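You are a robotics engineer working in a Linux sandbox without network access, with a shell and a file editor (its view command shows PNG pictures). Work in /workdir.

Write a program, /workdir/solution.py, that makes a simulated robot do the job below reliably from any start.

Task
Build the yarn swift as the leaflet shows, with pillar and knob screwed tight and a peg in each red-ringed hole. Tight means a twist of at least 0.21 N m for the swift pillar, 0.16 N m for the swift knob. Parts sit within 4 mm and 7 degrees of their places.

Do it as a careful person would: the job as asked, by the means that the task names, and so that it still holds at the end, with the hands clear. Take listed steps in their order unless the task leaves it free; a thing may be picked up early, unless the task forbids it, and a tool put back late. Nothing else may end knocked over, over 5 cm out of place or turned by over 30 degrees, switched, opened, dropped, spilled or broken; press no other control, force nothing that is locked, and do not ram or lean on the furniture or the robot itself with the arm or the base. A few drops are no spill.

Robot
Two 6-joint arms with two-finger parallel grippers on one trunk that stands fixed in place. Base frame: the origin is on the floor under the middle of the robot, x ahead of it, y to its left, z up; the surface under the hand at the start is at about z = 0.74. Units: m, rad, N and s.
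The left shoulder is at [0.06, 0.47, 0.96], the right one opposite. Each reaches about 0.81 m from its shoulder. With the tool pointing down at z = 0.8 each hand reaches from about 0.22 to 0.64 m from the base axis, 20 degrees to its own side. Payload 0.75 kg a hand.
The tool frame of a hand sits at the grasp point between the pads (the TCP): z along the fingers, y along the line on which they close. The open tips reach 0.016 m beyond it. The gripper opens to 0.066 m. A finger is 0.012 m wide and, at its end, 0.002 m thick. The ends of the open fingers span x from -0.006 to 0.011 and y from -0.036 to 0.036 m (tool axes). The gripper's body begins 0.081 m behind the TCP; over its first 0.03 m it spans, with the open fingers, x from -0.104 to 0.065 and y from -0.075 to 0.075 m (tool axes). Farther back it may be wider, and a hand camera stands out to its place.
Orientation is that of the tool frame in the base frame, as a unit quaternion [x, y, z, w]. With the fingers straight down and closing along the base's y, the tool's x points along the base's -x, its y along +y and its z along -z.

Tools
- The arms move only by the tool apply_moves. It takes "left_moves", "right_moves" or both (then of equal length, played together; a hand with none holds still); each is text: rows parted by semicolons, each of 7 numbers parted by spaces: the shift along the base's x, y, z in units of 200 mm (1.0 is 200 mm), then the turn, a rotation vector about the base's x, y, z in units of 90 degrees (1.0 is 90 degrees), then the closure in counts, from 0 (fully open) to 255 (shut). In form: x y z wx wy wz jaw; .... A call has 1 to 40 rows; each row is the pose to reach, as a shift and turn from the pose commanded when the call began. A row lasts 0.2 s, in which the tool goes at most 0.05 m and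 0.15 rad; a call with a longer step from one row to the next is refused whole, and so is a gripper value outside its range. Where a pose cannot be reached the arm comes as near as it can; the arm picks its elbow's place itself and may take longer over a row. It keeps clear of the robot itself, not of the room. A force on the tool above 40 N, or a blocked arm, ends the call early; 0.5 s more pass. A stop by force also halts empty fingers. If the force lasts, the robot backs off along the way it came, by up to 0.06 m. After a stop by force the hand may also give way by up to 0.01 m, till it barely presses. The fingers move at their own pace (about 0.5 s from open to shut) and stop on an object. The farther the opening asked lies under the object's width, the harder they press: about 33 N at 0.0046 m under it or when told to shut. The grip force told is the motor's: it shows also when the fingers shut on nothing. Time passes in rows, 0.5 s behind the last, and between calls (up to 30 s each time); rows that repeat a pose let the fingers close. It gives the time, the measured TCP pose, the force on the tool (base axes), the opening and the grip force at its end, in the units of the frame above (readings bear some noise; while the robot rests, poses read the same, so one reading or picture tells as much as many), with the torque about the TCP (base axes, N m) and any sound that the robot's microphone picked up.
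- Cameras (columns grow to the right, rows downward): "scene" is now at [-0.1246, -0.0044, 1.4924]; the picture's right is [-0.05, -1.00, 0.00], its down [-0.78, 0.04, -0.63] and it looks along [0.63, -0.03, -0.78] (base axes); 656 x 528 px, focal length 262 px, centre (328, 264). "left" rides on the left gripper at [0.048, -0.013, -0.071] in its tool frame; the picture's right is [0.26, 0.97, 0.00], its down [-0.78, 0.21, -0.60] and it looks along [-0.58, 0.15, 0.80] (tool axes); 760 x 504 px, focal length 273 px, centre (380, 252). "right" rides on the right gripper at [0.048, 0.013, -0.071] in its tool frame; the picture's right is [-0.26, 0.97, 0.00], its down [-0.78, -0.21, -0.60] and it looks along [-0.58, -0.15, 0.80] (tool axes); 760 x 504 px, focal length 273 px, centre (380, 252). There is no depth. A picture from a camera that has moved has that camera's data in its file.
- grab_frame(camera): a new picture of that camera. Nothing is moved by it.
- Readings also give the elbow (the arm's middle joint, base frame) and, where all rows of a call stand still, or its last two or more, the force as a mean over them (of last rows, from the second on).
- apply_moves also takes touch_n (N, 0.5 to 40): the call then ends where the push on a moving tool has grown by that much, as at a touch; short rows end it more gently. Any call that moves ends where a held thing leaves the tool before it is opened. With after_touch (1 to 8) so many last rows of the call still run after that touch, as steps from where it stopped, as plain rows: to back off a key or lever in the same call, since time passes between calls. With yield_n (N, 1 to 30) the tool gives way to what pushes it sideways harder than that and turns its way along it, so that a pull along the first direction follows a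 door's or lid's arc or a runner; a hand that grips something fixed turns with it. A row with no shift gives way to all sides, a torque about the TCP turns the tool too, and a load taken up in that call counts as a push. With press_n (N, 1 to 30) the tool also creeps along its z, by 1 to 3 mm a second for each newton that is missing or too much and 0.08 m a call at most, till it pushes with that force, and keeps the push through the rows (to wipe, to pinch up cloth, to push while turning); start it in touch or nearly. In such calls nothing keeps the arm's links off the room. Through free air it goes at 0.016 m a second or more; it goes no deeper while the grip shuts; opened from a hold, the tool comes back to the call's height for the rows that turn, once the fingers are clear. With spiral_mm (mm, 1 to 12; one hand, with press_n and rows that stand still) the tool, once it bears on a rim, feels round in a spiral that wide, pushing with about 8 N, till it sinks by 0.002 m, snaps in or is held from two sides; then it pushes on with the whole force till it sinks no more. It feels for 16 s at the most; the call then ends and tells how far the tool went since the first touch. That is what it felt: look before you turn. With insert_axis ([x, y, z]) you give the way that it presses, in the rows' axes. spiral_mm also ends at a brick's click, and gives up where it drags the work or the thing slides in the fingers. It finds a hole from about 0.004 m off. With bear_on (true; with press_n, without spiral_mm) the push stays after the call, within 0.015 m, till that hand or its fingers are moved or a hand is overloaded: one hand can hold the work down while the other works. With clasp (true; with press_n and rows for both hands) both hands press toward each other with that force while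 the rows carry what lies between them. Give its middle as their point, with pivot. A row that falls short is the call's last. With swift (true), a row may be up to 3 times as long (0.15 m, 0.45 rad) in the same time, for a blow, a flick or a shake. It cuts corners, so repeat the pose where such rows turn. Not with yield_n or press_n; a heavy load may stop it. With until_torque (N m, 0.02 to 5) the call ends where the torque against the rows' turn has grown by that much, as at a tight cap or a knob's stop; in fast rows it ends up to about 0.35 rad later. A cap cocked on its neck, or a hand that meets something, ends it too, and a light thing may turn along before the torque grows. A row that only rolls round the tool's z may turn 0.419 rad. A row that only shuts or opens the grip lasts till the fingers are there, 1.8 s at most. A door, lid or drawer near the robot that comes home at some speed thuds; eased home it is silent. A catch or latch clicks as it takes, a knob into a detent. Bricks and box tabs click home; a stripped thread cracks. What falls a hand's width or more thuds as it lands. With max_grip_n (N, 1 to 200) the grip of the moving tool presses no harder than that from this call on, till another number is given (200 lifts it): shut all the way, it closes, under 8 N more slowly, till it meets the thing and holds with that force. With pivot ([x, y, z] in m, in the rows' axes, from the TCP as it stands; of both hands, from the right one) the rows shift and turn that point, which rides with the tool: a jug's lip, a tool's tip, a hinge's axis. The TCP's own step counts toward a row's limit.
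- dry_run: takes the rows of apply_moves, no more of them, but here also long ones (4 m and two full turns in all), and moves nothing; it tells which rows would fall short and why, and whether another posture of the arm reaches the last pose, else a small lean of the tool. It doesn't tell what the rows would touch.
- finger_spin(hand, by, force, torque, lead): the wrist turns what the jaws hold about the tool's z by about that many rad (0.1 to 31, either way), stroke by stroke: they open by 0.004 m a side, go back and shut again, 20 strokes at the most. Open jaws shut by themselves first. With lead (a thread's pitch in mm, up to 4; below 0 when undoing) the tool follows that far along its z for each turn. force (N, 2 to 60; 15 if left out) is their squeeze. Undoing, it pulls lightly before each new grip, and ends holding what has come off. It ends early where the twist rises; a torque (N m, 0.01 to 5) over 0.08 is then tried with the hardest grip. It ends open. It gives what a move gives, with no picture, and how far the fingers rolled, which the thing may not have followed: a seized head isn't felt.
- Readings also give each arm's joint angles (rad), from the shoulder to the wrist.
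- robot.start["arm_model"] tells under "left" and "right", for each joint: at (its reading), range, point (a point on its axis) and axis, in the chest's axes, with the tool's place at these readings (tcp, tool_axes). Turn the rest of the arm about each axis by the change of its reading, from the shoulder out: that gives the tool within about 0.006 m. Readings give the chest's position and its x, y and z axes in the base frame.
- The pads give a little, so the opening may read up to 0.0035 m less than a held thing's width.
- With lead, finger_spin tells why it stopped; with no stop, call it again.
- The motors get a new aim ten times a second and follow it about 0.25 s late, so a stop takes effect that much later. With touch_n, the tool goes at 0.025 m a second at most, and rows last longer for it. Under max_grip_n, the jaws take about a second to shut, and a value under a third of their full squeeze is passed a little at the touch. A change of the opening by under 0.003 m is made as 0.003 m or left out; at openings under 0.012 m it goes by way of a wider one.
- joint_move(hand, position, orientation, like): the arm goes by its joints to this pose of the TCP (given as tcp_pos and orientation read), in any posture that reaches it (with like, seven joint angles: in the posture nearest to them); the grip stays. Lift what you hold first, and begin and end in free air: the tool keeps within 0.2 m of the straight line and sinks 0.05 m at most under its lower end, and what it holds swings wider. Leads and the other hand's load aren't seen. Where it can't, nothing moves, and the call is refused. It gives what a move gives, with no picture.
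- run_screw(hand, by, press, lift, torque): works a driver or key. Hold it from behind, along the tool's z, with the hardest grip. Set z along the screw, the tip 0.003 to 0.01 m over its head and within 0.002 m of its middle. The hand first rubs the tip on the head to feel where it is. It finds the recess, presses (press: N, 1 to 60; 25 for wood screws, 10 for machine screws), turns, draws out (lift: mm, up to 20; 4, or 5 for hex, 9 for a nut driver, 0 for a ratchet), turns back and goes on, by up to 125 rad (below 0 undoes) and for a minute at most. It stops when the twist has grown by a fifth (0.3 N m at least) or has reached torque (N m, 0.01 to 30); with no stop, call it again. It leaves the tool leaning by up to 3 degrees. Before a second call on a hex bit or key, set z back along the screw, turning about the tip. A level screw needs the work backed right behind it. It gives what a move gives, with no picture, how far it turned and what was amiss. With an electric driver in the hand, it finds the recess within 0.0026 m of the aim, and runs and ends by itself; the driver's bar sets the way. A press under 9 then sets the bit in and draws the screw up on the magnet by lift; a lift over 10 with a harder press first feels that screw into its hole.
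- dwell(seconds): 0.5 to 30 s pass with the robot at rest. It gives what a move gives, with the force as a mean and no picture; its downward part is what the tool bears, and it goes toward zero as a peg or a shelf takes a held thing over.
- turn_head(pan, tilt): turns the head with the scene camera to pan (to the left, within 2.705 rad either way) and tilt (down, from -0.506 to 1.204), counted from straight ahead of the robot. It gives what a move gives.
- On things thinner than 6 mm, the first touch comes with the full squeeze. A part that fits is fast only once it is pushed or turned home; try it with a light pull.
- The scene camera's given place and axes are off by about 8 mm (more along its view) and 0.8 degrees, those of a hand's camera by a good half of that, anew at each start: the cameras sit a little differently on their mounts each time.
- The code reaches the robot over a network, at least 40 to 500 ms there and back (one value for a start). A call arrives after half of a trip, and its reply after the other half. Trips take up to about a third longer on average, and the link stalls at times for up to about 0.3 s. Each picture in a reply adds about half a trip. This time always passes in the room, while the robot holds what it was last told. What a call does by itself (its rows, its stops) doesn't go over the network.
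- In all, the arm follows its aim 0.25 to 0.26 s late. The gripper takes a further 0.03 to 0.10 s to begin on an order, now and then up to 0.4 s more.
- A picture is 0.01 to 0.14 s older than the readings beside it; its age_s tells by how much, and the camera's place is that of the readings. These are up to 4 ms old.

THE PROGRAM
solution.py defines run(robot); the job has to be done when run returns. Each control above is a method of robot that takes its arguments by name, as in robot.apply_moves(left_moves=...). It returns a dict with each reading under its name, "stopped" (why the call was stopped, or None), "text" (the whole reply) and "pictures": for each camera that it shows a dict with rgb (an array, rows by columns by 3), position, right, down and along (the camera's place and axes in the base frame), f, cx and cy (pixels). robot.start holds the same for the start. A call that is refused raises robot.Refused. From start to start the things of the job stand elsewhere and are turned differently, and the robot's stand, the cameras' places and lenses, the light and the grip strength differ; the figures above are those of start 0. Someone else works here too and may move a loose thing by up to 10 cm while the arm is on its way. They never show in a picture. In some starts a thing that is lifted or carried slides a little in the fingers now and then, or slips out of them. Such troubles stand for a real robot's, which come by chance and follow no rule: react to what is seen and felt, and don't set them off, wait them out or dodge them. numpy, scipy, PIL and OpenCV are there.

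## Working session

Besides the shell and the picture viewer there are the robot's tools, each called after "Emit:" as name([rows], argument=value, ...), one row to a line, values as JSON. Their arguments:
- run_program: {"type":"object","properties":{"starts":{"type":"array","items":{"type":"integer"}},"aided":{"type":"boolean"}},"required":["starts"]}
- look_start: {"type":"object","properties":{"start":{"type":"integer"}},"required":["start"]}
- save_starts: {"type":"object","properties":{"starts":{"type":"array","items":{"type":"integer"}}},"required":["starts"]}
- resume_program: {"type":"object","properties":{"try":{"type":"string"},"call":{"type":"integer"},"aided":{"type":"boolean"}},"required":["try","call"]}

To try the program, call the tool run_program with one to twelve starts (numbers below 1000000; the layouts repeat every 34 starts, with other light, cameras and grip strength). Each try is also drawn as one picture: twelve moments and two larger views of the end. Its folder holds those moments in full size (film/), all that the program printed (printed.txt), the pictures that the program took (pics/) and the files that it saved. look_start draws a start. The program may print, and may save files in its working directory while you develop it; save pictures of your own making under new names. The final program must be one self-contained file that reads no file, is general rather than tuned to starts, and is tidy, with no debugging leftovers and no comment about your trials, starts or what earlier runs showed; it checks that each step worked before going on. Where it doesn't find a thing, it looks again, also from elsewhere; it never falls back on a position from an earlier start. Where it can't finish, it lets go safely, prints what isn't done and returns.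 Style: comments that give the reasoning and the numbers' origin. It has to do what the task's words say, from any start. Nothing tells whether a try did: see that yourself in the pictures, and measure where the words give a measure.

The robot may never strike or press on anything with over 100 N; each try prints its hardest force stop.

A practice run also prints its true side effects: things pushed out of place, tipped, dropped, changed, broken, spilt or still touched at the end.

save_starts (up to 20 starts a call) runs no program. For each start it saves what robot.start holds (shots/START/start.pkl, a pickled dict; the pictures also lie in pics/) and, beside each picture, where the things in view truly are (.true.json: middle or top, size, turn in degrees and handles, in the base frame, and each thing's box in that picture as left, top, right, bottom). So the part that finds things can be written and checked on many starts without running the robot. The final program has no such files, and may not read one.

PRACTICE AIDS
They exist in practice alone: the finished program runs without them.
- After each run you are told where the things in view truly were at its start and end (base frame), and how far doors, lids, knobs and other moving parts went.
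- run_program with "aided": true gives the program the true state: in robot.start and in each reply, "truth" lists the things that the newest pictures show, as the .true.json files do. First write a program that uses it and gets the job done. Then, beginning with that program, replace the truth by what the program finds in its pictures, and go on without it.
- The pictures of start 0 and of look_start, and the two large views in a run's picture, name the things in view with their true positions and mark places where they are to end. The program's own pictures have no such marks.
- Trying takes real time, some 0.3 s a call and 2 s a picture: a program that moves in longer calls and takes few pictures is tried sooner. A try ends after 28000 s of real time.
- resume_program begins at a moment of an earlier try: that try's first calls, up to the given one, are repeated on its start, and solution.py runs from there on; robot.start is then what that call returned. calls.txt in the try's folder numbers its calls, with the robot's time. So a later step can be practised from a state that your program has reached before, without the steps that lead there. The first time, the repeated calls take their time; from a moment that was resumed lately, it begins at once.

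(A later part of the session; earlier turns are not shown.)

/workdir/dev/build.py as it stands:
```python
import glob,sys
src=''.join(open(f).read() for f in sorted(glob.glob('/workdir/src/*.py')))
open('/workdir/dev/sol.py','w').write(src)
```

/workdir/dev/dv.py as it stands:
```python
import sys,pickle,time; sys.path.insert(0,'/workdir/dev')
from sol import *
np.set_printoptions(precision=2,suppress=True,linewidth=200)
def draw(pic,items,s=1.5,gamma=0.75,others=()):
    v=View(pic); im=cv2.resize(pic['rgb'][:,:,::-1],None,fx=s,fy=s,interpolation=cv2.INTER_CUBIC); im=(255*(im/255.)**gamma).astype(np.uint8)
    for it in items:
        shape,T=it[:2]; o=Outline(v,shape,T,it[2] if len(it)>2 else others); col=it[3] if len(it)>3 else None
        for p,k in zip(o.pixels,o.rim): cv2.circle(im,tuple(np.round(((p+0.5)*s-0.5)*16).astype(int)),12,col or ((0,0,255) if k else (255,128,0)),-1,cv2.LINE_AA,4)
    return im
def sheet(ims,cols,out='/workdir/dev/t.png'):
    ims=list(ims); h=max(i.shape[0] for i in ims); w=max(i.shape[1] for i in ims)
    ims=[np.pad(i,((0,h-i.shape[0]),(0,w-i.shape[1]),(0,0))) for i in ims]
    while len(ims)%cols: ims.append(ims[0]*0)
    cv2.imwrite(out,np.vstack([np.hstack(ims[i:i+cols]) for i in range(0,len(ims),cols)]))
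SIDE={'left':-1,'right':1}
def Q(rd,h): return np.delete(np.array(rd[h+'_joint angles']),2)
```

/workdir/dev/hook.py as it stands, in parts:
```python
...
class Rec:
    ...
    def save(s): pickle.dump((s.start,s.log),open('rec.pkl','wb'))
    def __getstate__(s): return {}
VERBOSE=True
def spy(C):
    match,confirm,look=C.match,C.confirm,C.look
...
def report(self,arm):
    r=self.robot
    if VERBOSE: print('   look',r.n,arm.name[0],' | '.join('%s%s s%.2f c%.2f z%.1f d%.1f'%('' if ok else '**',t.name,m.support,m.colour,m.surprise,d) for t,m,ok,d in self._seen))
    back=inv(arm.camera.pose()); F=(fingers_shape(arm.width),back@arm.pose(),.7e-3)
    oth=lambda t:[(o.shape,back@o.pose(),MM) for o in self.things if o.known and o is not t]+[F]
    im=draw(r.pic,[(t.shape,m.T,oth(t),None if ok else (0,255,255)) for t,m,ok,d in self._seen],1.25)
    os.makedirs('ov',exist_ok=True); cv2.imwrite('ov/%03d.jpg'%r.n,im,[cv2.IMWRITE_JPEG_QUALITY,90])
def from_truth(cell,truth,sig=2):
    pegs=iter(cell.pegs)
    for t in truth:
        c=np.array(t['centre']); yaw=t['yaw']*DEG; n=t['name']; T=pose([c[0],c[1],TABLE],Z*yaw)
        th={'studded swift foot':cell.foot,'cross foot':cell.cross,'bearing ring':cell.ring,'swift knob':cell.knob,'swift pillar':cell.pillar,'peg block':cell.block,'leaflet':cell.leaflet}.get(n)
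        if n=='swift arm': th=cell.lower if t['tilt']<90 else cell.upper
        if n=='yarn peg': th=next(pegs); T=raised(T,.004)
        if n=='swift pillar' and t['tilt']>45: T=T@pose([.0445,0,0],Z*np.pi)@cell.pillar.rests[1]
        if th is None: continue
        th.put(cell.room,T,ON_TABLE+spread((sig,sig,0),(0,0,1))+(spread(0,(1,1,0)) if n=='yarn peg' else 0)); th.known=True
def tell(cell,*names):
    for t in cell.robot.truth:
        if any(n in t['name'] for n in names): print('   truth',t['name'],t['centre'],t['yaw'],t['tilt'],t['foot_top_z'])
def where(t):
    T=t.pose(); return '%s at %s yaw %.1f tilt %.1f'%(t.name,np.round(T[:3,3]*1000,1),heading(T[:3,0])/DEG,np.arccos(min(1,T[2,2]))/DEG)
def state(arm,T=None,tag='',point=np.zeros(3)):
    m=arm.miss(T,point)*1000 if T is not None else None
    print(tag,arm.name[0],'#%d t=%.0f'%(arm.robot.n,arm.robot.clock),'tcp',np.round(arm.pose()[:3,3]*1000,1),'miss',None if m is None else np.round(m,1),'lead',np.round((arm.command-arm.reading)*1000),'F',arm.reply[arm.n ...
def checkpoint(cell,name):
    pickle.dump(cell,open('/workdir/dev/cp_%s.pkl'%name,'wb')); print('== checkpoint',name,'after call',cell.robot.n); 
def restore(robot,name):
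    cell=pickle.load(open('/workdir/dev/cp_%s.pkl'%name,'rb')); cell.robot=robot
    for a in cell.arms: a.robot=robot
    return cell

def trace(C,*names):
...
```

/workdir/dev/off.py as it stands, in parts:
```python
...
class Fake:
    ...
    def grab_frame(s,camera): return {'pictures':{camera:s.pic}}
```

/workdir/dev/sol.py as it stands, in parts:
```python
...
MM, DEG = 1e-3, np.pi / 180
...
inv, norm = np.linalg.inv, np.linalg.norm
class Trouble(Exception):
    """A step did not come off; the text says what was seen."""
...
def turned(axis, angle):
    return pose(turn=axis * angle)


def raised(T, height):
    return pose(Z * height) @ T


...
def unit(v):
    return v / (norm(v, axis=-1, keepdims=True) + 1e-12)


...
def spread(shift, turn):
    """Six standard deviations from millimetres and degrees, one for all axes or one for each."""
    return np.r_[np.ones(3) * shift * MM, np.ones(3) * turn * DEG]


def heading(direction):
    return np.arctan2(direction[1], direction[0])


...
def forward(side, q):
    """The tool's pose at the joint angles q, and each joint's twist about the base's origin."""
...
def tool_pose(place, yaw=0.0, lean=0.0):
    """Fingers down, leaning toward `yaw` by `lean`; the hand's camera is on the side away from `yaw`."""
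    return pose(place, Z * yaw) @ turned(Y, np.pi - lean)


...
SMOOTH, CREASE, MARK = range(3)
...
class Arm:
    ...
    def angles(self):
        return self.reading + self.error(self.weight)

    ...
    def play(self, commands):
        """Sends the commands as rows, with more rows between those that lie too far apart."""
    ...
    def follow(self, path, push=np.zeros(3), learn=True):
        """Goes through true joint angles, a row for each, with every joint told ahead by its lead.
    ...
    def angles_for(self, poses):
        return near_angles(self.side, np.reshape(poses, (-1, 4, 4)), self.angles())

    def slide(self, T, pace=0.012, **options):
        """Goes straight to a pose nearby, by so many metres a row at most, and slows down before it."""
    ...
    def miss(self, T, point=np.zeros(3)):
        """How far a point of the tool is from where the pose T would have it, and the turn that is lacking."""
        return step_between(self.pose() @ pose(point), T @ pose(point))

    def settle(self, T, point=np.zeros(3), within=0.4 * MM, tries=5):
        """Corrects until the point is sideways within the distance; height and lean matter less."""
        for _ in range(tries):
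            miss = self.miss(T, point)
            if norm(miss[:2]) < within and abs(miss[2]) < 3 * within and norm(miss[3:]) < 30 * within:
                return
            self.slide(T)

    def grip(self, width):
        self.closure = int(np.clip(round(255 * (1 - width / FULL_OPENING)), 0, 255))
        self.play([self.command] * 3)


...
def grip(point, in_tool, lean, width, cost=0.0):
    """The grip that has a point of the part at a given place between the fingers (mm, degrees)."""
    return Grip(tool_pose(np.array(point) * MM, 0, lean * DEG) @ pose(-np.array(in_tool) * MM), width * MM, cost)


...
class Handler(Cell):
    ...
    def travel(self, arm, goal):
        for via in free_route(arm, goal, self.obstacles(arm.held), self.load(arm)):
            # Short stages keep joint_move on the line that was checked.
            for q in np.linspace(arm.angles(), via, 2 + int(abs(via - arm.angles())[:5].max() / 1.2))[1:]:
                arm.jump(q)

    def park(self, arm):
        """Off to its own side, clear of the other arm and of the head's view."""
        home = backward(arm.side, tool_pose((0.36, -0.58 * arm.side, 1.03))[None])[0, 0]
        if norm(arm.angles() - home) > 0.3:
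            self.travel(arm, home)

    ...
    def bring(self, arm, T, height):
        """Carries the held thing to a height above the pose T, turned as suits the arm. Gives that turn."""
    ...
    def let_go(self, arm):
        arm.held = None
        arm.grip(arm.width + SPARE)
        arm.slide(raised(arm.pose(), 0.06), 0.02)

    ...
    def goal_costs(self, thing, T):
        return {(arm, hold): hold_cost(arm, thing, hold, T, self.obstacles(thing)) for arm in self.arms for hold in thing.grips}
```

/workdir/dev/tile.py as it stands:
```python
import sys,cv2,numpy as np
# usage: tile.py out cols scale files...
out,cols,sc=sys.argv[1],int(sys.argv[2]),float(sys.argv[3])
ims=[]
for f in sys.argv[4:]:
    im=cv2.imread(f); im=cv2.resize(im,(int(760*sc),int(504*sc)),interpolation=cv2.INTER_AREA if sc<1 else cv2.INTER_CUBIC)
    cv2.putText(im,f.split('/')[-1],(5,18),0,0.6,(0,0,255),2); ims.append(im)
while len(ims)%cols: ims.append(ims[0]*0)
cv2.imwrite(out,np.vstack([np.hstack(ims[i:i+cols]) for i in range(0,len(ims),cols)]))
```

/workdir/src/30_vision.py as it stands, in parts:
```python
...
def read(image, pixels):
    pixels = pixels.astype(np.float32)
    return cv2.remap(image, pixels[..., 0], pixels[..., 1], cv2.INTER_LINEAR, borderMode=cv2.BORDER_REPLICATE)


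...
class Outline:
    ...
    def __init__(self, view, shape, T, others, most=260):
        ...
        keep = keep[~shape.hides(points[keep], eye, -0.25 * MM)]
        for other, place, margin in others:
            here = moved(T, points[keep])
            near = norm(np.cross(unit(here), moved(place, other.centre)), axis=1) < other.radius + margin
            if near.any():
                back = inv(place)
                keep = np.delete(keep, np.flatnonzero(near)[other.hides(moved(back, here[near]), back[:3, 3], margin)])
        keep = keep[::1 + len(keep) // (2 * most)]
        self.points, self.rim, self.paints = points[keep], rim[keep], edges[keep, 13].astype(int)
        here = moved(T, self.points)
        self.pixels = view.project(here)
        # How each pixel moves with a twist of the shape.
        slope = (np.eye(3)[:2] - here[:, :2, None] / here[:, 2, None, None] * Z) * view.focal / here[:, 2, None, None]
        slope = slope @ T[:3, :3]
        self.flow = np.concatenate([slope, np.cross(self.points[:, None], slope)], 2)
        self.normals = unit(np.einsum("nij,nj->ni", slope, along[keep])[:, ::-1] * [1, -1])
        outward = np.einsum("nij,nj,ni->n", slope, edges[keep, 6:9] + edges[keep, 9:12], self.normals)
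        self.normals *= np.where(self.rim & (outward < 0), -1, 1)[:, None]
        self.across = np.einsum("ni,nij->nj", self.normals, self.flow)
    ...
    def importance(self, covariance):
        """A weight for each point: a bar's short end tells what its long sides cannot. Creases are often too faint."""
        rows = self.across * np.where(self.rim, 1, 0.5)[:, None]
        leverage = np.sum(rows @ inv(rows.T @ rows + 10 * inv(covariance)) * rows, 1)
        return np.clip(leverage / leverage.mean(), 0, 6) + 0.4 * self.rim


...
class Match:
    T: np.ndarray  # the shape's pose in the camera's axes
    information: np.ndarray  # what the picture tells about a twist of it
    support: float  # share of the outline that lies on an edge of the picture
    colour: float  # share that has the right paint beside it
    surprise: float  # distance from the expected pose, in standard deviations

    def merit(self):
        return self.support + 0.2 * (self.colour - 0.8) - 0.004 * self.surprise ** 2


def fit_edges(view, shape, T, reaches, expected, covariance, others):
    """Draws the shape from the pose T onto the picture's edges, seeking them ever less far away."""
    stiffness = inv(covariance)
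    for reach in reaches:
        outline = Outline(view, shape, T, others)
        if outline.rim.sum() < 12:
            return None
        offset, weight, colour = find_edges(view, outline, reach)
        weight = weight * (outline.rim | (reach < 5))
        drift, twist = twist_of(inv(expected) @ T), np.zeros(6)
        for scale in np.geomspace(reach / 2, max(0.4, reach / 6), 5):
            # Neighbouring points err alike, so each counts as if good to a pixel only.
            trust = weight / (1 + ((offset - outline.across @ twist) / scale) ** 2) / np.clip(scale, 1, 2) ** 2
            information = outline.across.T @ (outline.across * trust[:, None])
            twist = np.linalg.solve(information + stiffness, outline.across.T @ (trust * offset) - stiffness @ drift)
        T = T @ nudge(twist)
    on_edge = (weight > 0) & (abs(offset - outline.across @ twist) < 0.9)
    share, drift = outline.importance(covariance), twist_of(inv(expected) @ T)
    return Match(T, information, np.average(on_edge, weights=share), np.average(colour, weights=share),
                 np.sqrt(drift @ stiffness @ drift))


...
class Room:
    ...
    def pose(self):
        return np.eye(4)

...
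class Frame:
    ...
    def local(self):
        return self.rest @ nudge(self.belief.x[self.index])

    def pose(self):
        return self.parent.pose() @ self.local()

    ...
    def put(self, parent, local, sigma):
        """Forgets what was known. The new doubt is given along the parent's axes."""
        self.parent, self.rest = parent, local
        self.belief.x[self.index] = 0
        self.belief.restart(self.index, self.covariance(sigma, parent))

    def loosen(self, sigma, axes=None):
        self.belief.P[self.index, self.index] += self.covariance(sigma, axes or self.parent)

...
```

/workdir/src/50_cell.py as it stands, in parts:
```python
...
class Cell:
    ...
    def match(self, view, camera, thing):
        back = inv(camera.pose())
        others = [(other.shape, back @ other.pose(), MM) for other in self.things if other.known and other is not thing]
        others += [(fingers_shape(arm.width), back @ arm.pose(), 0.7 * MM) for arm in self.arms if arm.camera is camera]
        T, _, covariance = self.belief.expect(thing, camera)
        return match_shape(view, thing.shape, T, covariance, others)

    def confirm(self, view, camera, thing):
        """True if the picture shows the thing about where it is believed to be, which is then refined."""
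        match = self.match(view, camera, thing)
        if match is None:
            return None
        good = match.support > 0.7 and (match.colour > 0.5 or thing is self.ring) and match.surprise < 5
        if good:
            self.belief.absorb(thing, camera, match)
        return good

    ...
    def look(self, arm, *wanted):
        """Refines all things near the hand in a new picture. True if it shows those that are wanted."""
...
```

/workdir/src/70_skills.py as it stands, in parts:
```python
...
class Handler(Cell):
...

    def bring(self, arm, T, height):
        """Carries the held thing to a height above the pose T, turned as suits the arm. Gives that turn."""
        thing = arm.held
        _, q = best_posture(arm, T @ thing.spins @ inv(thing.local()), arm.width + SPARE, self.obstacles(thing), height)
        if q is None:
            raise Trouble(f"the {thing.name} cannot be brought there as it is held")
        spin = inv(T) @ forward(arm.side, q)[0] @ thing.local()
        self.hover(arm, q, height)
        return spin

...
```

Emit:
run_program(starts=[5], aided=true)

```text
start 5: the program ran to its end; ended at 141 s after 91 calls; force stops 0; side effects: swift pillar is still touched; picture: runs/015_start5/film.png
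truly, at the start (base frame, m): studded swift foot middle [0.387, -0.013, 0.757], turned 89.0 degrees; cross foot middle [0.462, -0.479, 0.751], turned 20.0 degrees; bearing ring middle [0.302, 0.141, 0.744], turned 3.0 degrees; swift arm middle [0.434, -0.327, 0.749], turned 2.0 degrees; swift arm middle [0.472, -0.384, 0.749], turned 0.0 degrees; yarn peg middle [0.4, 0.383, 0.793], turned -68.0 degrees; yarn peg middle [0.419, 0.336, 0.793], turned -68.0 degrees; yarn peg middle [0.437, 0.29, 0.793], turned -68.0 degrees; yarn peg middle [0.456, 0.243, 0.793], turned -68.0 degrees; swift pillar middle [0.306, 0.346, 0.756], turned -113.0 degrees; swift knob middle [0.454, 0.146, 0.752], turned -117.0 degrees; peg block middle [0.428, 0.313, 0.75], turned -68.0 degrees; leaflet middle [0.692, 0.068, 0.873], turned -84.0 degrees
truly, at the end (base frame, m): studded swift foot middle [0.379, -0.015, 0.757], turned 89.0 degrees; cross foot middle [0.443, -0.01, 0.773], turned -2.0 degrees; bearing ring middle [0.302, 0.141, 0.744], turned 3.0 degrees; swift arm middle [0.434, -0.327, 0.749], turned 2.0 degrees; swift arm middle [0.472, -0.384, 0.749], turned 0.0 degrees; yarn peg middle [0.4, 0.383, 0.793], turned -68.0 degrees; yarn peg middle [0.419, 0.336, 0.793], turned -68.0 degrees; yarn peg middle [0.437, 0.29, 0.793], turned -68.0 degrees; yarn peg middle [0.456, 0.243, 0.793], turned -68.0 degrees; swift pillar middle [0.476, 0.569, 0.834], turned 165.0 degrees; swift knob middle [0.454, 0.146, 0.752], turned -117.0 degrees; peg block middle [0.428, 0.313, 0.75], turned -68.0 degrees
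 c0.77 z1.1 d0.7 | lower arm s1.00 c0.58 z1.0 d0.4
>> bring #23 t=33 right T[389. -14. 740.] z[ 0. -0.  1.] 0.065
   look 26 r **cross foot s0.61 c1.00 z0.4 d0.1 | studded foot s0.96 c0.90 z3.0 d3.8 | lower arm s0.97 c0.93 z1.2 d0.9 | **knob s0.60 c0.48 z1.3 d0.7 | **cross foot s0.64 c1.00 z0.3 d2.1
   look 28 r **cross foot s0.68 c1.00 z0.2 d0.0 | studded foot s1.00 c1.00 z1.5 d0.4 | **knob s0.72 c0.37 z1.4 d0.7 | cross foot s0.70 c1.00 z0.9 d5.4
near r #33 t=47 tcp [419.4 -14.7 788.9] miss [-2.   1.2 -1.   0.1  2.1  1.9] lead [ 21. -10.  -5.   2.  -2.  -4.] F [-0.1, -3.7, 4.2] T [0.0, 0.16, -0.03] w 0.0354
down r #34 t=50 tcp [423.6  -9.3 784.5] miss [ -6.7  -4.8 -22.7 -25.3  26.5   1. ] lead [ 21.  29.  10.   9. -14.   6.] F [-2.1, -8.5, 21.1] T [-0.29, 0.11, 0.06] w 0.0354
   look 37 r **studded foot s0.83 c1.00 z7.5 d8.0 | **cross foot s0.33 c1.00 z6.2 d6.7 | lower arm s0.98 c0.94 z0.4 d0.3 | **knob s0.61 c0.35 z1.3 d1.1 | studded foot s0.83 c1.00 z2.9 d8.0
   truth studded swift foot [0.379, -0.015, 0.757] 89.0 0 [0.74, 0.774]
   truth cross foot [0.443, -0.01, 0.773] -2.0 169 [0.74, 0.807]
[np.float64(0.2773022845078267), np.float64(0.2710527427202337)]
>> take #37 t=54 left pillar grip(lean 90 at [-8.  0. 27.])
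   look 43 l peg block s1.00 c0.99 z1.1 d1.0 | pillar s0.91 c0.88 z0.5 d0.3 | **peg 3 s0.67 c0.77 z0.2 d0.1
   look 45 l peg block s1.00 c1.00 z1.4 d0.6 | pillar s0.86 c0.89 z1.1 d0.4
   look 49 l peg block s1.00 c1.00 z0.8 d0.4 | pillar s0.94 c0.89 z1.2 d1.0 | peg 2 s0.95 c0.67 z0.5 d0.4 | peg 3 s0.73 c0.65 z1.2 d0.7
>> put_down #49 t=75 left T[368. 534. 755.] z[0.8 0.7 0. ]
>> bring #49 t=75 left T[368. 534. 755.] z[0.8 0.7 0. ] 0.05
   look 53 l pillar s0.95 c0.92 z0.3 d0.0
   look 58 l pillar s0.88 c0.83 z2.3 d5.8
>> take #58 t=88 left pillar grip(lean 55 at [-5.  0. 31.])
   look 62 l peg block s0.98 c0.90 z1.1 d1.8 | pillar s0.97 c0.99 z0.9 d0.8
   look 64 l pillar s0.95 c0.99 z1.3 d0.5
   look 68 l pillar s0.92 c0.91 z0.3 d0.3 | peg block s0.93 c0.92 z0.3 d0.3
>> put_down #68 t=105 left T[471. 572. 740.] z[0. 0. 1.]
>> bring #68 t=105 left T[471. 572. 740.] z[0. 0. 1.] 0.05
   look 72 l pillar s0.95 c0.87 z0.5 d0.1
   look 77 l pillar s0.85 c0.96 z1.2 d2.4
>> take #77 t=120 left pillar grip(lean 0 at [-0.  0. 36.])
   look 83 l pillar s0.84 c0.86 z1.0 d0.9
   look 85 l pillar s0.76 c0.88 z1.3 d0.5
   look 91 l pillar s0.73 c0.95 z1.3 d1.3
   truth swift pillar [0.476, 0.569, 0.834] 165.0 0 [0.789, 0.878]
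== checkpoint c after call 91
```

```bash
cd /workdir; cat $(ls -d runs/* | tail -1)/printed.txt | cut -c1-240
```

```text
   look 5 r lower arm s0.87 c0.94 z2.4 d10.2 | upper arm s0.99 c0.85 z1.5 d2.2 | cross foot s0.99 c0.99 z1.3 d0.7
   look 7 r studded foot s0.95 c0.89 z1.6 d4.8 | lower arm s0.95 c0.89 z3.8 d4.6 | upper arm s0.97 c0.74 z1.0 d0.7 | knob s0.76 c0.69 z0.8 d1.9
   look 11 l studded foot s0.92 c0.97 z0.5 d5.1 | knob s0.87 c0.98 z0.8 d0.8 | bearing ring s0.82 c0.86 z0.9 d1.3
   look 13 l peg block s0.96 c0.98 z1.1 d1.4 | studded foot s0.98 c0.96 z0.8 d1.3 | peg 2 s0.95 c0.92 z0.6 d1.1 | peg 3 s0.90 c0.93 z0.5 d1.0 | peg 1 s0.96 c0.92 z0.5 d0.6 | peg 4 s0.95 c0.96 z0.2 d0.4 | pillar s0.84 c0.96 z0.6 d0.8 | knob 
>> take #14 t=21 right cross foot grip(lean 0 at [34.  0. 22.])
   look 17 r upper arm s0.97 c0.81 z3.6 d4.8 | **cross foot s0.00 c0.57 z0.0 d0.0 | lower arm s0.94 c0.70 z0.8 d0.4 | cross foot s0.72 c1.00 z2.7 d10.5
   look 19 r cross foot s0.72 c1.00 z1.9 d0.8 | upper arm s0.98 c0.78 z1.2 d0.5 | **lower arm s1.00 c0.27 z0.2 d0.0
   look 23 r cross foot s0.71 c1.00 z0.6 d0.6 | upper arm s0.98 c0.77 z1.1 d0.7 | lower arm s1.00 c0.58 z1.0 d0.4
>> bring #23 t=33 right T[389. -14. 740.] z[ 0. -0.  1.] 0.065
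   look 26 r **cross foot s0.61 c1.00 z0.4 d0.1 | studded foot s0.96 c0.90 z3.0 d3.8 | lower arm s0.97 c0.93 z1.2 d0.9 | **knob s0.60 c0.48 z1.3 d0.7 | **cross foot s0.64 c1.00 z0.3 d2.1
   look 28 r **cross foot s0.68 c1.00 z0.2 d0.0 | studded foot s1.00 c1.00 z1.5 d0.4 | **knob s0.72 c0.37 z1.4 d0.7 | cross foot s0.70 c1.00 z0.9 d5.4
near r #33 t=47 tcp [419.4 -14.7 788.9] miss [-2.   1.2 -1.   0.1  2.1  1.9] lead [ 21. -10.  -5.   2.  -2.  -4.] F [-0.1, -3.7, 4.2] T [0.0, 0.16, -0.03] w 0.0354
down r #34 t=50 tcp [423.6  -9.3 784.5] miss [ -6.7  -4.8 -22.7 -25.3  26.5   1. ] lead [ 21.  29.  10.   9. -14.   6.] F [-2.1, -8.5, 21.1] T [-0.29, 0.11, 0.06] w 0.0354
   look 37 r **studded foot s0.83 c1.00 z7.5 d8.0 | **cross foot s0.33 c1.00 z6.2 d6.7 | lower arm s0.98 c0.94 z0.4 d0.3 | **knob s0.61 c0.35 z1.3 d1.1 | studded foot s0.83 c1.00 z2.9 d8.0
   truth studded swift foot [0.379, -0.015, 0.757] 89.0 0 [0.74, 0.774]
   truth cross foot [0.443, -0.01, 0.773] -2.0 169 [0.74, 0.807]
[np.float64(0.2773022845078267), np.float64(0.2710527427202337)]
>> take #37 t=54 left pillar grip(lean 90 at [-8.  0. 27.])
   look 43 l peg block s1.00 c0.99 z1.1 d1.0 | pillar s0.91 c0.88 z0.5 d0.3 | **peg 3 s0.67 c0.77 z0.2 d0.1
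   look 45 l peg block s1.00 c1.00 z1.4 d0.6 | pillar s0.86 c0.89 z1.1 d0.4
   look 49 l peg block s1.00 c1.00 z0.8 d0.4 | pillar s0.94 c0.89 z1.2 d1.0 | peg 2 s0.95 c0.67 z0.5 d0.4 | peg 3 s0.73 c0.65 z1.2 d0.7
>> put_down #49 t=75 left T[368. 534. 755.] z[0.8 0.7 0. ]
>> bring #49 t=75 left T[368. 534. 755.] z[0.8 0.7 0. ] 0.05
   look 53 l pillar s0.95 c0.92 z0.3 d0.0
   look 58 l pillar s0.88 c0.83 z2.3 d5.8
>> take #58 t=88 left pillar grip(lean 55 at [-5.  0. 31.])
   look 62 l peg block s0.98 c0.90 z1.1 d1.8 | pillar s0.97 c0.99 z0.9 d0.8
   look 64 l pillar s0.95 c0.99 z1.3 d0.5
   look 68 l pillar s0.92 c0.91 z0.3 d0.3 | peg block s0.93 c0.92 z0.3 d0.3
>> put_down #68 t=105 left T[471. 572. 740.] z[0. 0. 1.]
>> bring #68 t=105 left T[471. 572. 740.] z[0. 0. 1.] 0.05
   look 72 l pillar s0.95 c0.87 z0.5 d0.1
   look 77 l pillar s0.85 c0.96 z1.2 d2.4
>> take #77 t=120 left pillar grip(lean 0 at [-0.  0. 36.])
   look 83 l pillar s0.84 c0.86 z1.0 d0.9
   look 85 l pillar s0.76 c0.88 z1.3 d0.5
   look 91 l pillar s0.73 c0.95 z1.3 d1.3
   truth swift pillar [0.476, 0.569, 0.834] 165.0 0 [0.789, 0.878]
== checkpoint c after call 91
```

```bash
cd /workdir; python3 dev/tile.py dev/t.png 3 0.8 runs/015_start5/ov/0{05,17,19,23,28,91}.jpg
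```

```text
(no output)
```

View /workdir/dev/t.png

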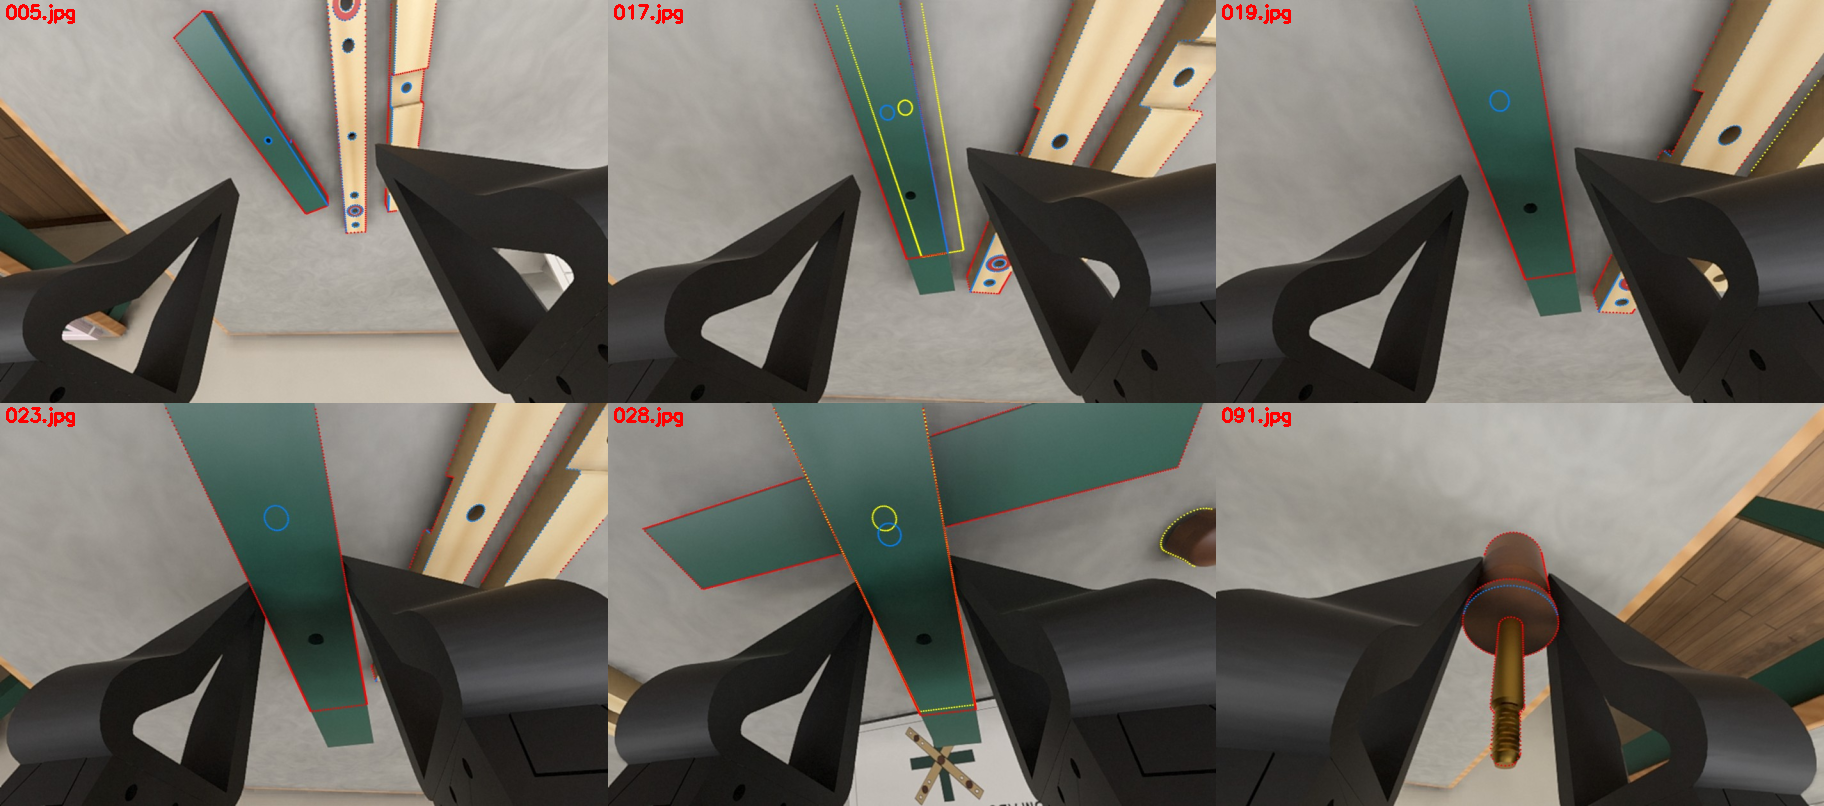

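```bash
cd /workdir; export OMP_NUM_THREADS=1
python3 - <<'E'
s=open('src/30_vision.py').read()
s=s.replace('''        self.points, self.rim, self.paints = points[keep], rim[keep], edges[keep, 13].astype(int)
''','''        self.points, self.rim, self.paints = points[keep], rim[keep], edges[keep, 13].astype(int)
        self.plain = np.where(self.rim | (edges[keep, 12] == MARK), 1, 0.2)  # creases are often too faint to see
''')
s=s.replace('''what its long sides cannot. Creases are often too faint."""
        rows = self.across * np.where(self.rim, 1, 0.5)[:, None]''','''what its long sides cannot."""
        rows = self.across * np.sqrt(self.plain)[:, None]''')
s=s.replace('''    colour: float  # share''','''    weakest: float  # the same among those edges that fix the shape along one of its axes, for the worst axis
    colour: float  # share''')
s=s.replace("return self.support + 0.2 * (self.colour - 0.8)","return 0.7 * self.support + 0.3 * self.weakest + 0.2 * (self.colour - 0.8)")
s=s.replace('''    return Match(T, information, np.average(on_edge, weights=share), np.average(colour, weights=share),''','''    fixing = unit(outline.across[:, :3]) ** 2 * outline.plain[:, None]
    weakest = np.min(on_edge @ fixing[:, :2] / (fixing[:, :2].sum(0) + 0.5))
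    return Match(T, information, np.average(on_edge, weights=share), weakest, np.average(colour, weights=share),''')
open('src/30_vision.py','w').write(s)
s=open('src/50_cell.py').read()
s=s.replace("good = match.support > 0.7 and (match.colour > 0.5 or thing is self.ring) and match.surprise < 5","good = match.support > 0.7 and match.weakest > 0.5 and (match.colour > 0.5 or thing is self.ring) and match.surprise < 5")
open('src/50_cell.py','w').write(s)
s=open('dev/hook.py').read()
s=s.replace("'%s%s s%.2f c%.2f z%.1f d%.1f'%('' if ok else '**',t.name,m.support,m.colour,m.surprise,d)","'%s%s %d/%d/%d z%.1f d%.1f'%('' if ok else '**',SHORT(t),m.support*100,m.weakest*100,m.colour*100,m.surprise,d)")
s=s.replace("VERBOSE=True","VERBOSE=True\nSHORT=lambda t:{'studded foot':'foot','bearing ring':'ring','peg block':'block'}.get(t.name,t.name.replace('peg ','p').split()[0])")
s=s.replace("def from_truth(cell,truth,sig=2):","def from_truth(cell,truth,sig=2,only=None):").replace("if th is None: continue","if th is None or (only and th is not only): continue")
open('dev/hook.py','w').write(s)
E
cat > src/75_fit.py <<'E'
class Fitter(Handler):
    """Puts parts onto and into each other."""

    def line_up(self, arm, base, place, entry):
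        """Brings the held part just above where it starts to enter the base, that far above its place on it.

        Gives the tool's pose for each height of the part above that place, as it is believed at the time."""
        thing = arm.held
        spin = self.bring(arm, base.pose() @ place, entry + 0.04)

        def tool(height):
            return raised(base.pose() @ place @ spin, height) @ inv(thing.local())

        for height in (entry + 0.008, entry + 0.003):
            if not self.look(arm, thing, base):
                raise Trouble(f"the {thing.name} and the {base.name} are not both seen")
            arm.slide(tool(height))
        arm.settle(tool(entry + 0.003), thing.local()[:3, 3])
        return tool

    def sink(self, arm, tool, height):
        """Lowers the held part to a height, but never by more than 6 mm past what stops it. Gives the height reached."""
        point = arm.held.local()[:3, 3]
        now = -arm.miss(tool(0), point)[2]
        while now > height + 1.5 * MM:
            before = now
            arm.slide(tool(max(height - MM, now - 0.008)), 0.004, learn=False)
            now = -arm.miss(tool(0), point)[2]
            if before - now < MM:
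                break
        return now


E
python3 dev/build.py
cat > dev/ex.py <<'E'
from hook import *
spy(Cell); trace(Handler,'take','put_down','bring')
def fetch(c,t,goal):
    for _ in range(3):
        try: return c.fetch(t,goal())
        except Trouble as e:
            print('TROUBLE',e)
            for a in c.arms: c.park(a)
            c.robot.grab_frame(camera='scene'); from_truth(c,c.robot.truth,only=t)
def start(robot):
    c=Fitter(robot); L,R=c.arms
    from_truth(c,robot.truth)
    for a in c.arms: c.park(a)
    for a,views in((R,[([.42,-.42,.93],0,0),([.40,-.08,.90],20,15)]),(L,[([.40,.1,.92],-90,0),([.40,.3,.95],0,0)])):
        for p,yaw,lean in views:
            c.travel(a,a.angles_for(tool_pose(p,yaw*DEG,lean*DEG))[0]); c.look(a)
        c.park(a)
    return c
def seat(c,t,base,place,entry,sigma):
    a=fetch(c,t,lambda:c.goal_costs(t,base.pose()@place))
    tool=c.line_up(a,base,place,entry); P=t.local()[:3,3]; state(a,tool(entry+.003),'near',P)
    print('sunk to',c.sink(a,tool,0)); state(a,tool(0),'down',P)
    t.put(base,place,sigma); c.foot.loosen(spread((1,1,0),(0,0,1))); c.let_go(a); c.look(a,t)
E
cat > solution.py <<'E'
import sys; sys.path.insert(0,'/workdir/dev')
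from ex import *
def run(robot):
    robot=Rec(robot)
    try: go(robot)
    finally: robot.save()
def go(robot):
    c=start(robot)
    seat(c,c.cross,c.foot,turned(Z,np.pi/2),.023,spread((.3,.3,.1),(.3,.3,.7))); tell(c,'foot')
    place=pose(Z*.022)
    a=fetch(c,c.pillar,lambda:{k:v for k,v in c.goal_costs(c.pillar,c.foot.pose()@place).items() if k[1] is c.pillar.grips[0]}); tell(c,'pillar')
    checkpoint(c,'c')
E
```

```text
(no output)
```

Emit:
run_program(starts=[5], aided=true)

```text
start 5: the program ran to its end; ended at 150 s after 97 calls; force stops 0; side effects: swift pillar is still touched; picture: runs/016_start5/film.png
truly, at the start (base frame, m): studded swift foot middle [0.387, -0.013, 0.757], turned 89.0 degrees; cross foot middle [0.462, -0.479, 0.751], turned 20.0 degrees; bearing ring middle [0.302, 0.141, 0.744], turned 3.0 degrees; swift arm middle [0.434, -0.327, 0.749], turned 2.0 degrees; swift arm middle [0.472, -0.384, 0.749], turned 0.0 degrees; yarn peg middle [0.4, 0.383, 0.793], turned -68.0 degrees; yarn peg middle [0.419, 0.336, 0.793], turned -68.0 degrees; yarn peg middle [0.437, 0.29, 0.793], turned -68.0 degrees; yarn peg middle [0.456, 0.243, 0.793], turned -68.0 degrees; swift pillar middle [0.306, 0.346, 0.756], turned -113.0 degrees; swift knob middle [0.454, 0.146, 0.752], turned -117.0 degrees; peg block middle [0.428, 0.313, 0.75], turned -68.0 degrees; leaflet middle [0.692, 0.068, 0.873], turned -84.0 degrees
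truly, at the end (base frame, m): studded swift foot middle [0.388, -0.012, 0.757], turned 89.0 degrees; cross foot middle [0.388, -0.013, 0.751], turned 179.0 degrees; bearing ring middle [0.302, 0.141, 0.744], turned 3.0 degrees; swift arm middle [0.434, -0.327, 0.749], turned 2.0 degrees; swift arm middle [0.472, -0.384, 0.749], turned 0.0 degrees; yarn peg middle [0.4, 0.383, 0.793], turned -68.0 degrees; yarn peg middle [0.419, 0.336, 0.793], turned -68.0 degrees; yarn peg middle [0.437, 0.29, 0.793], turned -68.0 degrees; yarn peg middle [0.456, 0.243, 0.793], turned -68.0 degrees; swift pillar middle [0.473, 0.569, 0.834], turned 165.0 degrees; swift knob middle [0.454, 0.146, 0.752], turned -117.0 degrees; peg block middle [0.428, 0.313, 0.75], turned -68.0 degrees
88 z0.4 d0.3 | p4 96/94/94 z0.3 d0.4 | pillar 83/77/98 z0.9 d1.2 | knob 79/68/98 z1.0 d0.7
>> take #14 t=21 right cross foot grip(lean 0 at [34.  0. 22.])
   look 17 r upper 97/91/85 z4.1 d4.8 | cross 98/98/99 z1.5 d0.5 | lower 95/87/66 z0.9 d0.4
   look 19 r upper 99/97/84 z3.4 d1.8 | cross 100/98/99 z1.7 d0.6 | **lower 90/15/44 z1.0 d0.3
   look 23 r cross 96/87/99 z0.6 d0.6 | upper 96/91/83 z1.7 d1.0 | lower 93/74/63 z1.7 d0.7
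>> bring #23 t=33 right T[389. -13. 740.] z[-0. -0.  1.] 0.063
   look 26 r cross 87/59/99 z1.4 d0.2 | foot 89/84/98 z2.9 d4.2 | ring 94/88/68 z0.2 d0.1
   look 28 r cross 89/57/99 z1.0 d0.2 | foot 95/92/98 z1.4 d0.5 | ring 93/83/50 z0.4 d0.2
near r #34 t=48 tcp [355.4 -11.6 787. ] miss [-1.1 -1.3 -0.6 -5.8  4.3 -0.1] lead [  1. -26.  -1.   1.   0.   1.] F [2.6, 3.7, -1.4] T [-0.03, 0.11, 0.01] w 0.0354
sunk to 0.0010725843092636023
down r #38 t=56 tcp [354.7 -12.6 761.7] miss [-0.3 -0.2 -1.1 -1.4  0.   0.5] lead [  1. -12.  -1.  -3.  -4.   1.] F [0.6, 0.4, 1.2] T [-0.07, 0.17, -0.05] w 0.0354
   look 41 r foot 90/84/99 z1.2 d1.0 | cross 98/96/98 z0.8 d0.2 | ring 96/88/51 z0.2 d0.1
   truth studded swift foot [0.388, -0.012, 0.757] 89.0 0 [0.74, 0.774]
   truth cross foot [0.388, -0.013, 0.751] 179.0 180 [0.74, 0.762]
>> take #41 t=60 left pillar grip(lean 90 at [-8.  0. 27.])
   look 47 l block 100/97/99 z1.3 d1.2 | pillar 93/88/87 z0.9 d0.6 | **p3 66/45/71 z0.3 d0.1
   look 49 l block 100/96/99 z1.3 d0.6 | pillar 84/77/88 z0.8 d0.2
   look 55 l **block 100/0/100 z0.6 d0.4 | pillar 94/86/89 z1.0 d0.7 | **p2 94/2/67 z0.7 d0.7 | **p3 75/48/62 z0.2 d0.2
>> put_down #55 t=83 left T[368. 534. 755.] z[0.8 0.7 0. ]
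>> bring #55 t=83 left T[368. 534. 755.] z[0.8 0.7 0. ] 0.05
   look 59 l pillar 94/87/91 z0.5 d0.0
   look 64 l pillar 87/84/85 z2.3 d6.2
>> take #64 t=97 left pillar grip(lean 55 at [-5.  0. 31.])
   look 68 l block 95/88/90 z1.7 d3.0 | pillar 97/87/99 z0.9 d0.8
   look 70 l pillar 93/89/99 z0.6 d0.2
   look 74 l pillar 93/90/89 z0.3 d0.2 | block 95/88/91 z0.2 d0.2
>> put_down #74 t=113 left T[471. 572. 740.] z[0. 0. 1.]
>> bring #74 t=113 left T[471. 572. 740.] z[0. 0. 1.] 0.05
   look 78 l pillar 96/92/86 z0.7 d0.1
   look 83 l pillar 85/86/96 z1.2 d1.8
>> take #83 t=129 left pillar grip(lean 0 at [-0.  0. 36.])
   look 89 l pillar 87/82/87 z1.0 d1.5
   look 91 l pillar 73/71/88 z1.4 d0.6
   look 97 l pillar 73/74/94 z0.6 d0.3
   truth swift pillar [0.473, 0.569, 0.834] 165.0 0 [0.79, 0.879]
== checkpoint c after call 97
```

```bash
cd /workdir; head -24 $(ls -d runs/* | tail -1)/printed.txt | cut -c1-200
```

```text
   look 5 r lower 90/75/93 z2.4 d10.6 | upper 98/94/82 z1.5 d2.2 | cross 97/90/99 z1.4 d0.7
   look 7 r foot 94/86/88 z1.6 d4.8 | lower 97/95/86 z4.0 d4.9 | upper 94/88/76 z1.0 d0.6 | **knob 68/61/73 z0.8 d1.7
   look 11 l foot 89/85/97 z0.6 d5.5 | knob 86/79/98 z0.6 d1.4 | ring 83/81/89 z1.0 d1.4
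   look 13 l block 96/93/97 z1.4 d3.1 | foot 97/94/95 z1.2 d2.1 | p2 91/81/92 z0.6 d1.1 | p3 95/92/92 z0.6 d1.2 | p1 96/96/88 z0.4 d0.3 | p4 96/94/94 z0.3 d0.4 | pillar 83/77/98 z0.9 d1.2 | knob 79/68
>> take #14 t=21 right cross foot grip(lean 0 at [34.  0. 22.])
   look 17 r upper 97/91/85 z4.1 d4.8 | cross 98/98/99 z1.5 d0.5 | lower 95/87/66 z0.9 d0.4
   look 19 r upper 99/97/84 z3.4 d1.8 | cross 100/98/99 z1.7 d0.6 | **lower 90/15/44 z1.0 d0.3
   look 23 r cross 96/87/99 z0.6 d0.6 | upper 96/91/83 z1.7 d1.0 | lower 93/74/63 z1.7 d0.7
>> bring #23 t=33 right T[389. -13. 740.] z[-0. -0.  1.] 0.063
   look 26 r cross 87/59/99 z1.4 d0.2 | foot 89/84/98 z2.9 d4.2 | ring 94/88/68 z0.2 d0.1
   look 28 r cross 89/57/99 z1.0 d0.2 | foot 95/92/98 z1.4 d0.5 | ring 93/83/50 z0.4 d0.2
near r #34 t=48 tcp [355.4 -11.6 787. ] miss [-1.1 -1.3 -0.6 -5.8  4.3 -0.1] lead [  1. -26.  -1.   1.   0.   1.] F [2.6, 3.7, -1.4] T [-0.03, 0.11, 0.01] w 0.0354
sunk to 0.0010725843092636023
down r #38 t=56 tcp [354.7 -12.6 761.7] miss [-0.3 -0.2 -1.1 -1.4  0.   0.5] lead [  1. -12.  -1.  -3.  -4.   1.] F [0.6, 0.4, 1.2] T [-0.07, 0.17, -0.05] w 0.0354
   look 41 r foot 90/84/99 z1.2 d1.0 | cross 98/96/98 z0.8 d0.2 | ring 96/88/51 z0.2 d0.1
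   truth studded swift foot [0.388, -0.012, 0.757] 89.0 0 [0.74, 0.774]
   truth cross foot [0.388, -0.013, 0.751] 179.0 180 [0.74, 0.762]
>> take #41 t=60 left pillar grip(lean 90 at [-8.  0. 27.])
   look 47 l block 100/97/99 z1.3 d1.2 | pillar 93/88/87 z0.9 d0.6 | **p3 66/45/71 z0.3 d0.1
   look 49 l block 100/96/99 z1.3 d0.6 | pillar 84/77/88 z0.8 d0.2
   look 55 l **block 100/0/100 z0.6 d0.4 | pillar 94/86/89 z1.0 d0.7 | **p2 94/2/67 z0.7 d0.7 | **p3 75/48/62 z0.2 d0.2
>> put_down #55 t=83 left T[368. 534. 755.] z[0.8 0.7 0. ]
>> bring #55 t=83 left T[368. 534. 755.] z[0.8 0.7 0. ] 0.05
   look 59 l pillar 94/87/91 z0.5 d0.0
```

```bash
cd /workdir; export OMP_NUM_THREADS=1
python3 - <<'E'
s=open('src/70_skills.py').read()
s=s.replace("def bring(self, arm, T, height):","def bring(self, arm, T, height, roll=None):")
s=s.replace('''        spin = inv(T) @ forward(arm.side, q)[0] @ thing.local()
''','''        if roll is not None:
            q[5] = roll
        spin = inv(T) @ forward(arm.side, q)[0] @ thing.local()
        if thing.round:
            spin = turned(Z, heading(spin[:3, 0]))
''')
open('src/70_skills.py','w').write(s)
s=open('src/75_fit.py').read()
s=s.replace("def line_up(self, arm, base, place, entry):","def line_up(self, arm, base, place, entry, roll=None):").replace("entry + 0.04)","entry + 0.04, roll)")
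open('src/75_fit.py','w').write(s)
E
python3 dev/build.py
cat > solution.py <<'E'
import sys; sys.path.insert(0,'/workdir/dev')
from ex import *
def run(robot):
    robot=Rec(robot); robot.n=97
    try: go(robot)
    finally: robot.save()
def go(robot):
    c=restore(robot,'c'); a=c.left; place=pose(Z*.022)
    tool=c.line_up(a,c.foot,place,.012,-2.8*a.side); P=c.pillar.local()[:3,3]; state(a,tool(.015),'near',P)
    print('sunk',c.sink(a,tool,.006)); state(a,tool(0),'down',P); c.look(a); tell(c,'pillar','studded')
    checkpoint(c,'d')
    for k in range(4):
        a.play([a.command+np.r_[0,0,0,0,0,1.4*a.side]]); state(a,tool(0),'turn',P)
    c.look(a); tell(c,'pillar','studded')
    checkpoint(c,'e')
E
```

```text
(no output)
```

Emit:
resume_program(try="runs/016_start5", call=97, aided=true)

```text
start 5: the program ran to its end; ended at 171 s after 15 calls; force stops 0; side effects: swift pillar is still touched; picture: runs/017_start5/film.png
truly, at the start (base frame, m): studded swift foot middle [0.387, -0.013, 0.757], turned 89.0 degrees; cross foot middle [0.462, -0.479, 0.751], turned 20.0 degrees; bearing ring middle [0.302, 0.141, 0.744], turned 3.0 degrees; swift arm middle [0.434, -0.327, 0.749], turned 2.0 degrees; swift arm middle [0.472, -0.384, 0.749], turned 0.0 degrees; yarn peg middle [0.4, 0.383, 0.793], turned -68.0 degrees; yarn peg middle [0.419, 0.336, 0.793], turned -68.0 degrees; yarn peg middle [0.437, 0.29, 0.793], turned -68.0 degrees; yarn peg middle [0.456, 0.243, 0.793], turned -68.0 degrees; swift pillar middle [0.306, 0.346, 0.756], turned -113.0 degrees; swift knob middle [0.454, 0.146, 0.752], turned -117.0 degrees; peg block middle [0.428, 0.313, 0.75], turned -68.0 degrees; leaflet middle [0.692, 0.068, 0.873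], turned -84.0 degrees
truly, at the end (base frame, m): studded swift foot middle [0.389, -0.012, 0.757], turned 75.0 degrees; cross foot middle [0.389, -0.012, 0.751], turned 166.0 degrees; bearing ring middle [0.302, 0.141, 0.744], turned 3.0 degrees; swift arm middle [0.434, -0.327, 0.749], turned 2.0 degrees; swift arm middle [0.472, -0.384, 0.749], turned 0.0 degrees; swift pillar middle [0.39, -0.012, 0.811], turned -65.0 degrees; swift knob middle [0.454, 0.146, 0.752], turned -117.0 degrees; leaflet middle [0.692, 0.068, 0.873], turned -84.0 degrees; peg block middle [0.428, 0.313, 0.75], turned -68.0 degrees
>> bring #97 t=0 left T[389. -12. 762.] z[-0. -0.  1.] 0.052000000000000005 2.8
   look 101 l foot 90/89/98 z2.2 d2.0 | cross 85/62/81 z3.9 d1.8 | pillar 73/82/85 z0.4 d0.0 | ring 76/59/100 z0.7 d0.4
   look 103 l foot 96/92/95 z1.8 d0.8 | cross 98/97/81 z2.7 d1.0 | pillar 78/80/83 z1.1 d0.2 | **ring 65/44/100 z0.3 d0.1
near l #104 t=160 tcp [388.5 -11.2 812. ] miss [-0.   0.1  0.5  5.5  3.5 -3.9] lead [  5.  -8. -23.  -2.  12.  -6.] F [0.9, -1.9, 0.8] T [0.03, 0.06, 0.05] w 0.0286
sunk 0.011387652178737828
down l #106 t=163 tcp [389.4 -12.1 808.9] miss [ -0.8   0.9 -11.4   2.7   2.   -0.6] lead [-0. -7. -2. -0. -9. -2.] F [-1.8, 3.7, 5.5] T [0.11, 0.04, 0.02] w 0.0286
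   look 107 l foot 90/79/99 z3.3 d1.4 | cross 97/95/82 z2.5 d0.9 | pillar 79/80/81 z1.0 d0.1
   truth studded swift foot [0.388, -0.013, 0.757] 89.0 0 [0.74, 0.774]
   truth swift pillar [0.389, -0.014, 0.818] -106.0 1 [0.773, 0.863]
== checkpoint d after call 107
turn l #108 t=166 tcp [388.4 -11.6 803.2] miss [   1.7   -0.4   -5.8    4.9   -4.5 1390.8] lead [ -0. -10. -17.  -1.   7. -10.] F [0.2, 1.0, 0.6] T [0.01, -0.09, 0.02] w 0.0286
turn l #109 t=167 tcp [387.8 -11.1 802.8] miss [   1.9   -2.5   -5.3   11.5  -17.1 2787.8] lead [ -0. -16.  -5.  -1.  -6. -13.] F [-2.5, 2.2, 0.0] T [0.0, 0.03, 0.02] w 0.0286
turn l #110 t=169 tcp [388.3 -11.7 801.6] miss [   -0.1    -1.6    -4.1    -6.3     6.3 -2093.5] lead [ -0. -17.  -7.  -0.   2. -11.] F [2.5, -3.8, 2.2] T [-0.1, 0.05, 0.06] w 0.0286
turn l #111 t=170 tcp [388.8 -10.6 801.6] miss [  -0.5   -1.2   -4.1   -4.8   -2.  -695.9] lead [  2. -17.  -8.  -1.  -1. -12.] F [-2.7, 4.1, -0.1] T [-0.16, 0.0, 0.1] w 0.0286
   look 112 l **foot 3/1/53 z0.5 d0.6 | **cross 4/2/68 z1.0 d1.2 | pillar 70/79/77 z1.7 d0.1 | **knob 65/56/89 z3.3 d3.9
   truth studded swift foot [0.389, -0.012, 0.757] 75.0 1 [0.74, 0.775]
   truth swift pillar [0.39, -0.012, 0.811] -65.0 1 [0.766, 0.856]
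== checkpoint e after call 112
```

```bash
cd /workdir; python3 dev/tile.py dev/t.png 2 1 runs/017_start5/ov/10{3,7}.jpg
cat > solution.py <<'E'
import sys; sys.path.insert(0,'/workdir/dev')
from ex import *
def run(robot):
    robot=Rec(robot); robot.n=112
    try: go(robot)
    finally: robot.save()
def go(robot):
    c=restore(robot,'e'); a=c.left; P=c.pillar.local()[:3,3]
    T0=a.pose()
    def tr(): robot.grab_frame(camera='left'); tell(c,'pillar','studded')
    for stroke in range(5):
        a.follow([a.angles()],learn=False); a.grip(.046); state(a,None,'open')
        q=a.command.copy(); q[5]=2.8; a.play([q]); 
        T=tool_pose([*T0[:2,3],T0[2,3]]); q=a.angles_for(T)[0]; q[5]=a.angles()[5]; a.slide(forward(a.side,q)[0]); state(a,None,'back')
        a.grip(0); state(a,None,'shut')
        a.follow([a.angles()],push=-8*Z,learn=False); state(a,None,'press')
        for k in range(4):
            a.play([a.command+np.r_[0,0,0,0,0,1.4*a.side]]); state(a,None,'  turn')
            if abs(a.command-a.reading)[5]>.025: break
        tr()
        if abs(a.command-a.reading)[5]>.025: break
    checkpoint(c,'f')
E
```

```text
(no output)
```

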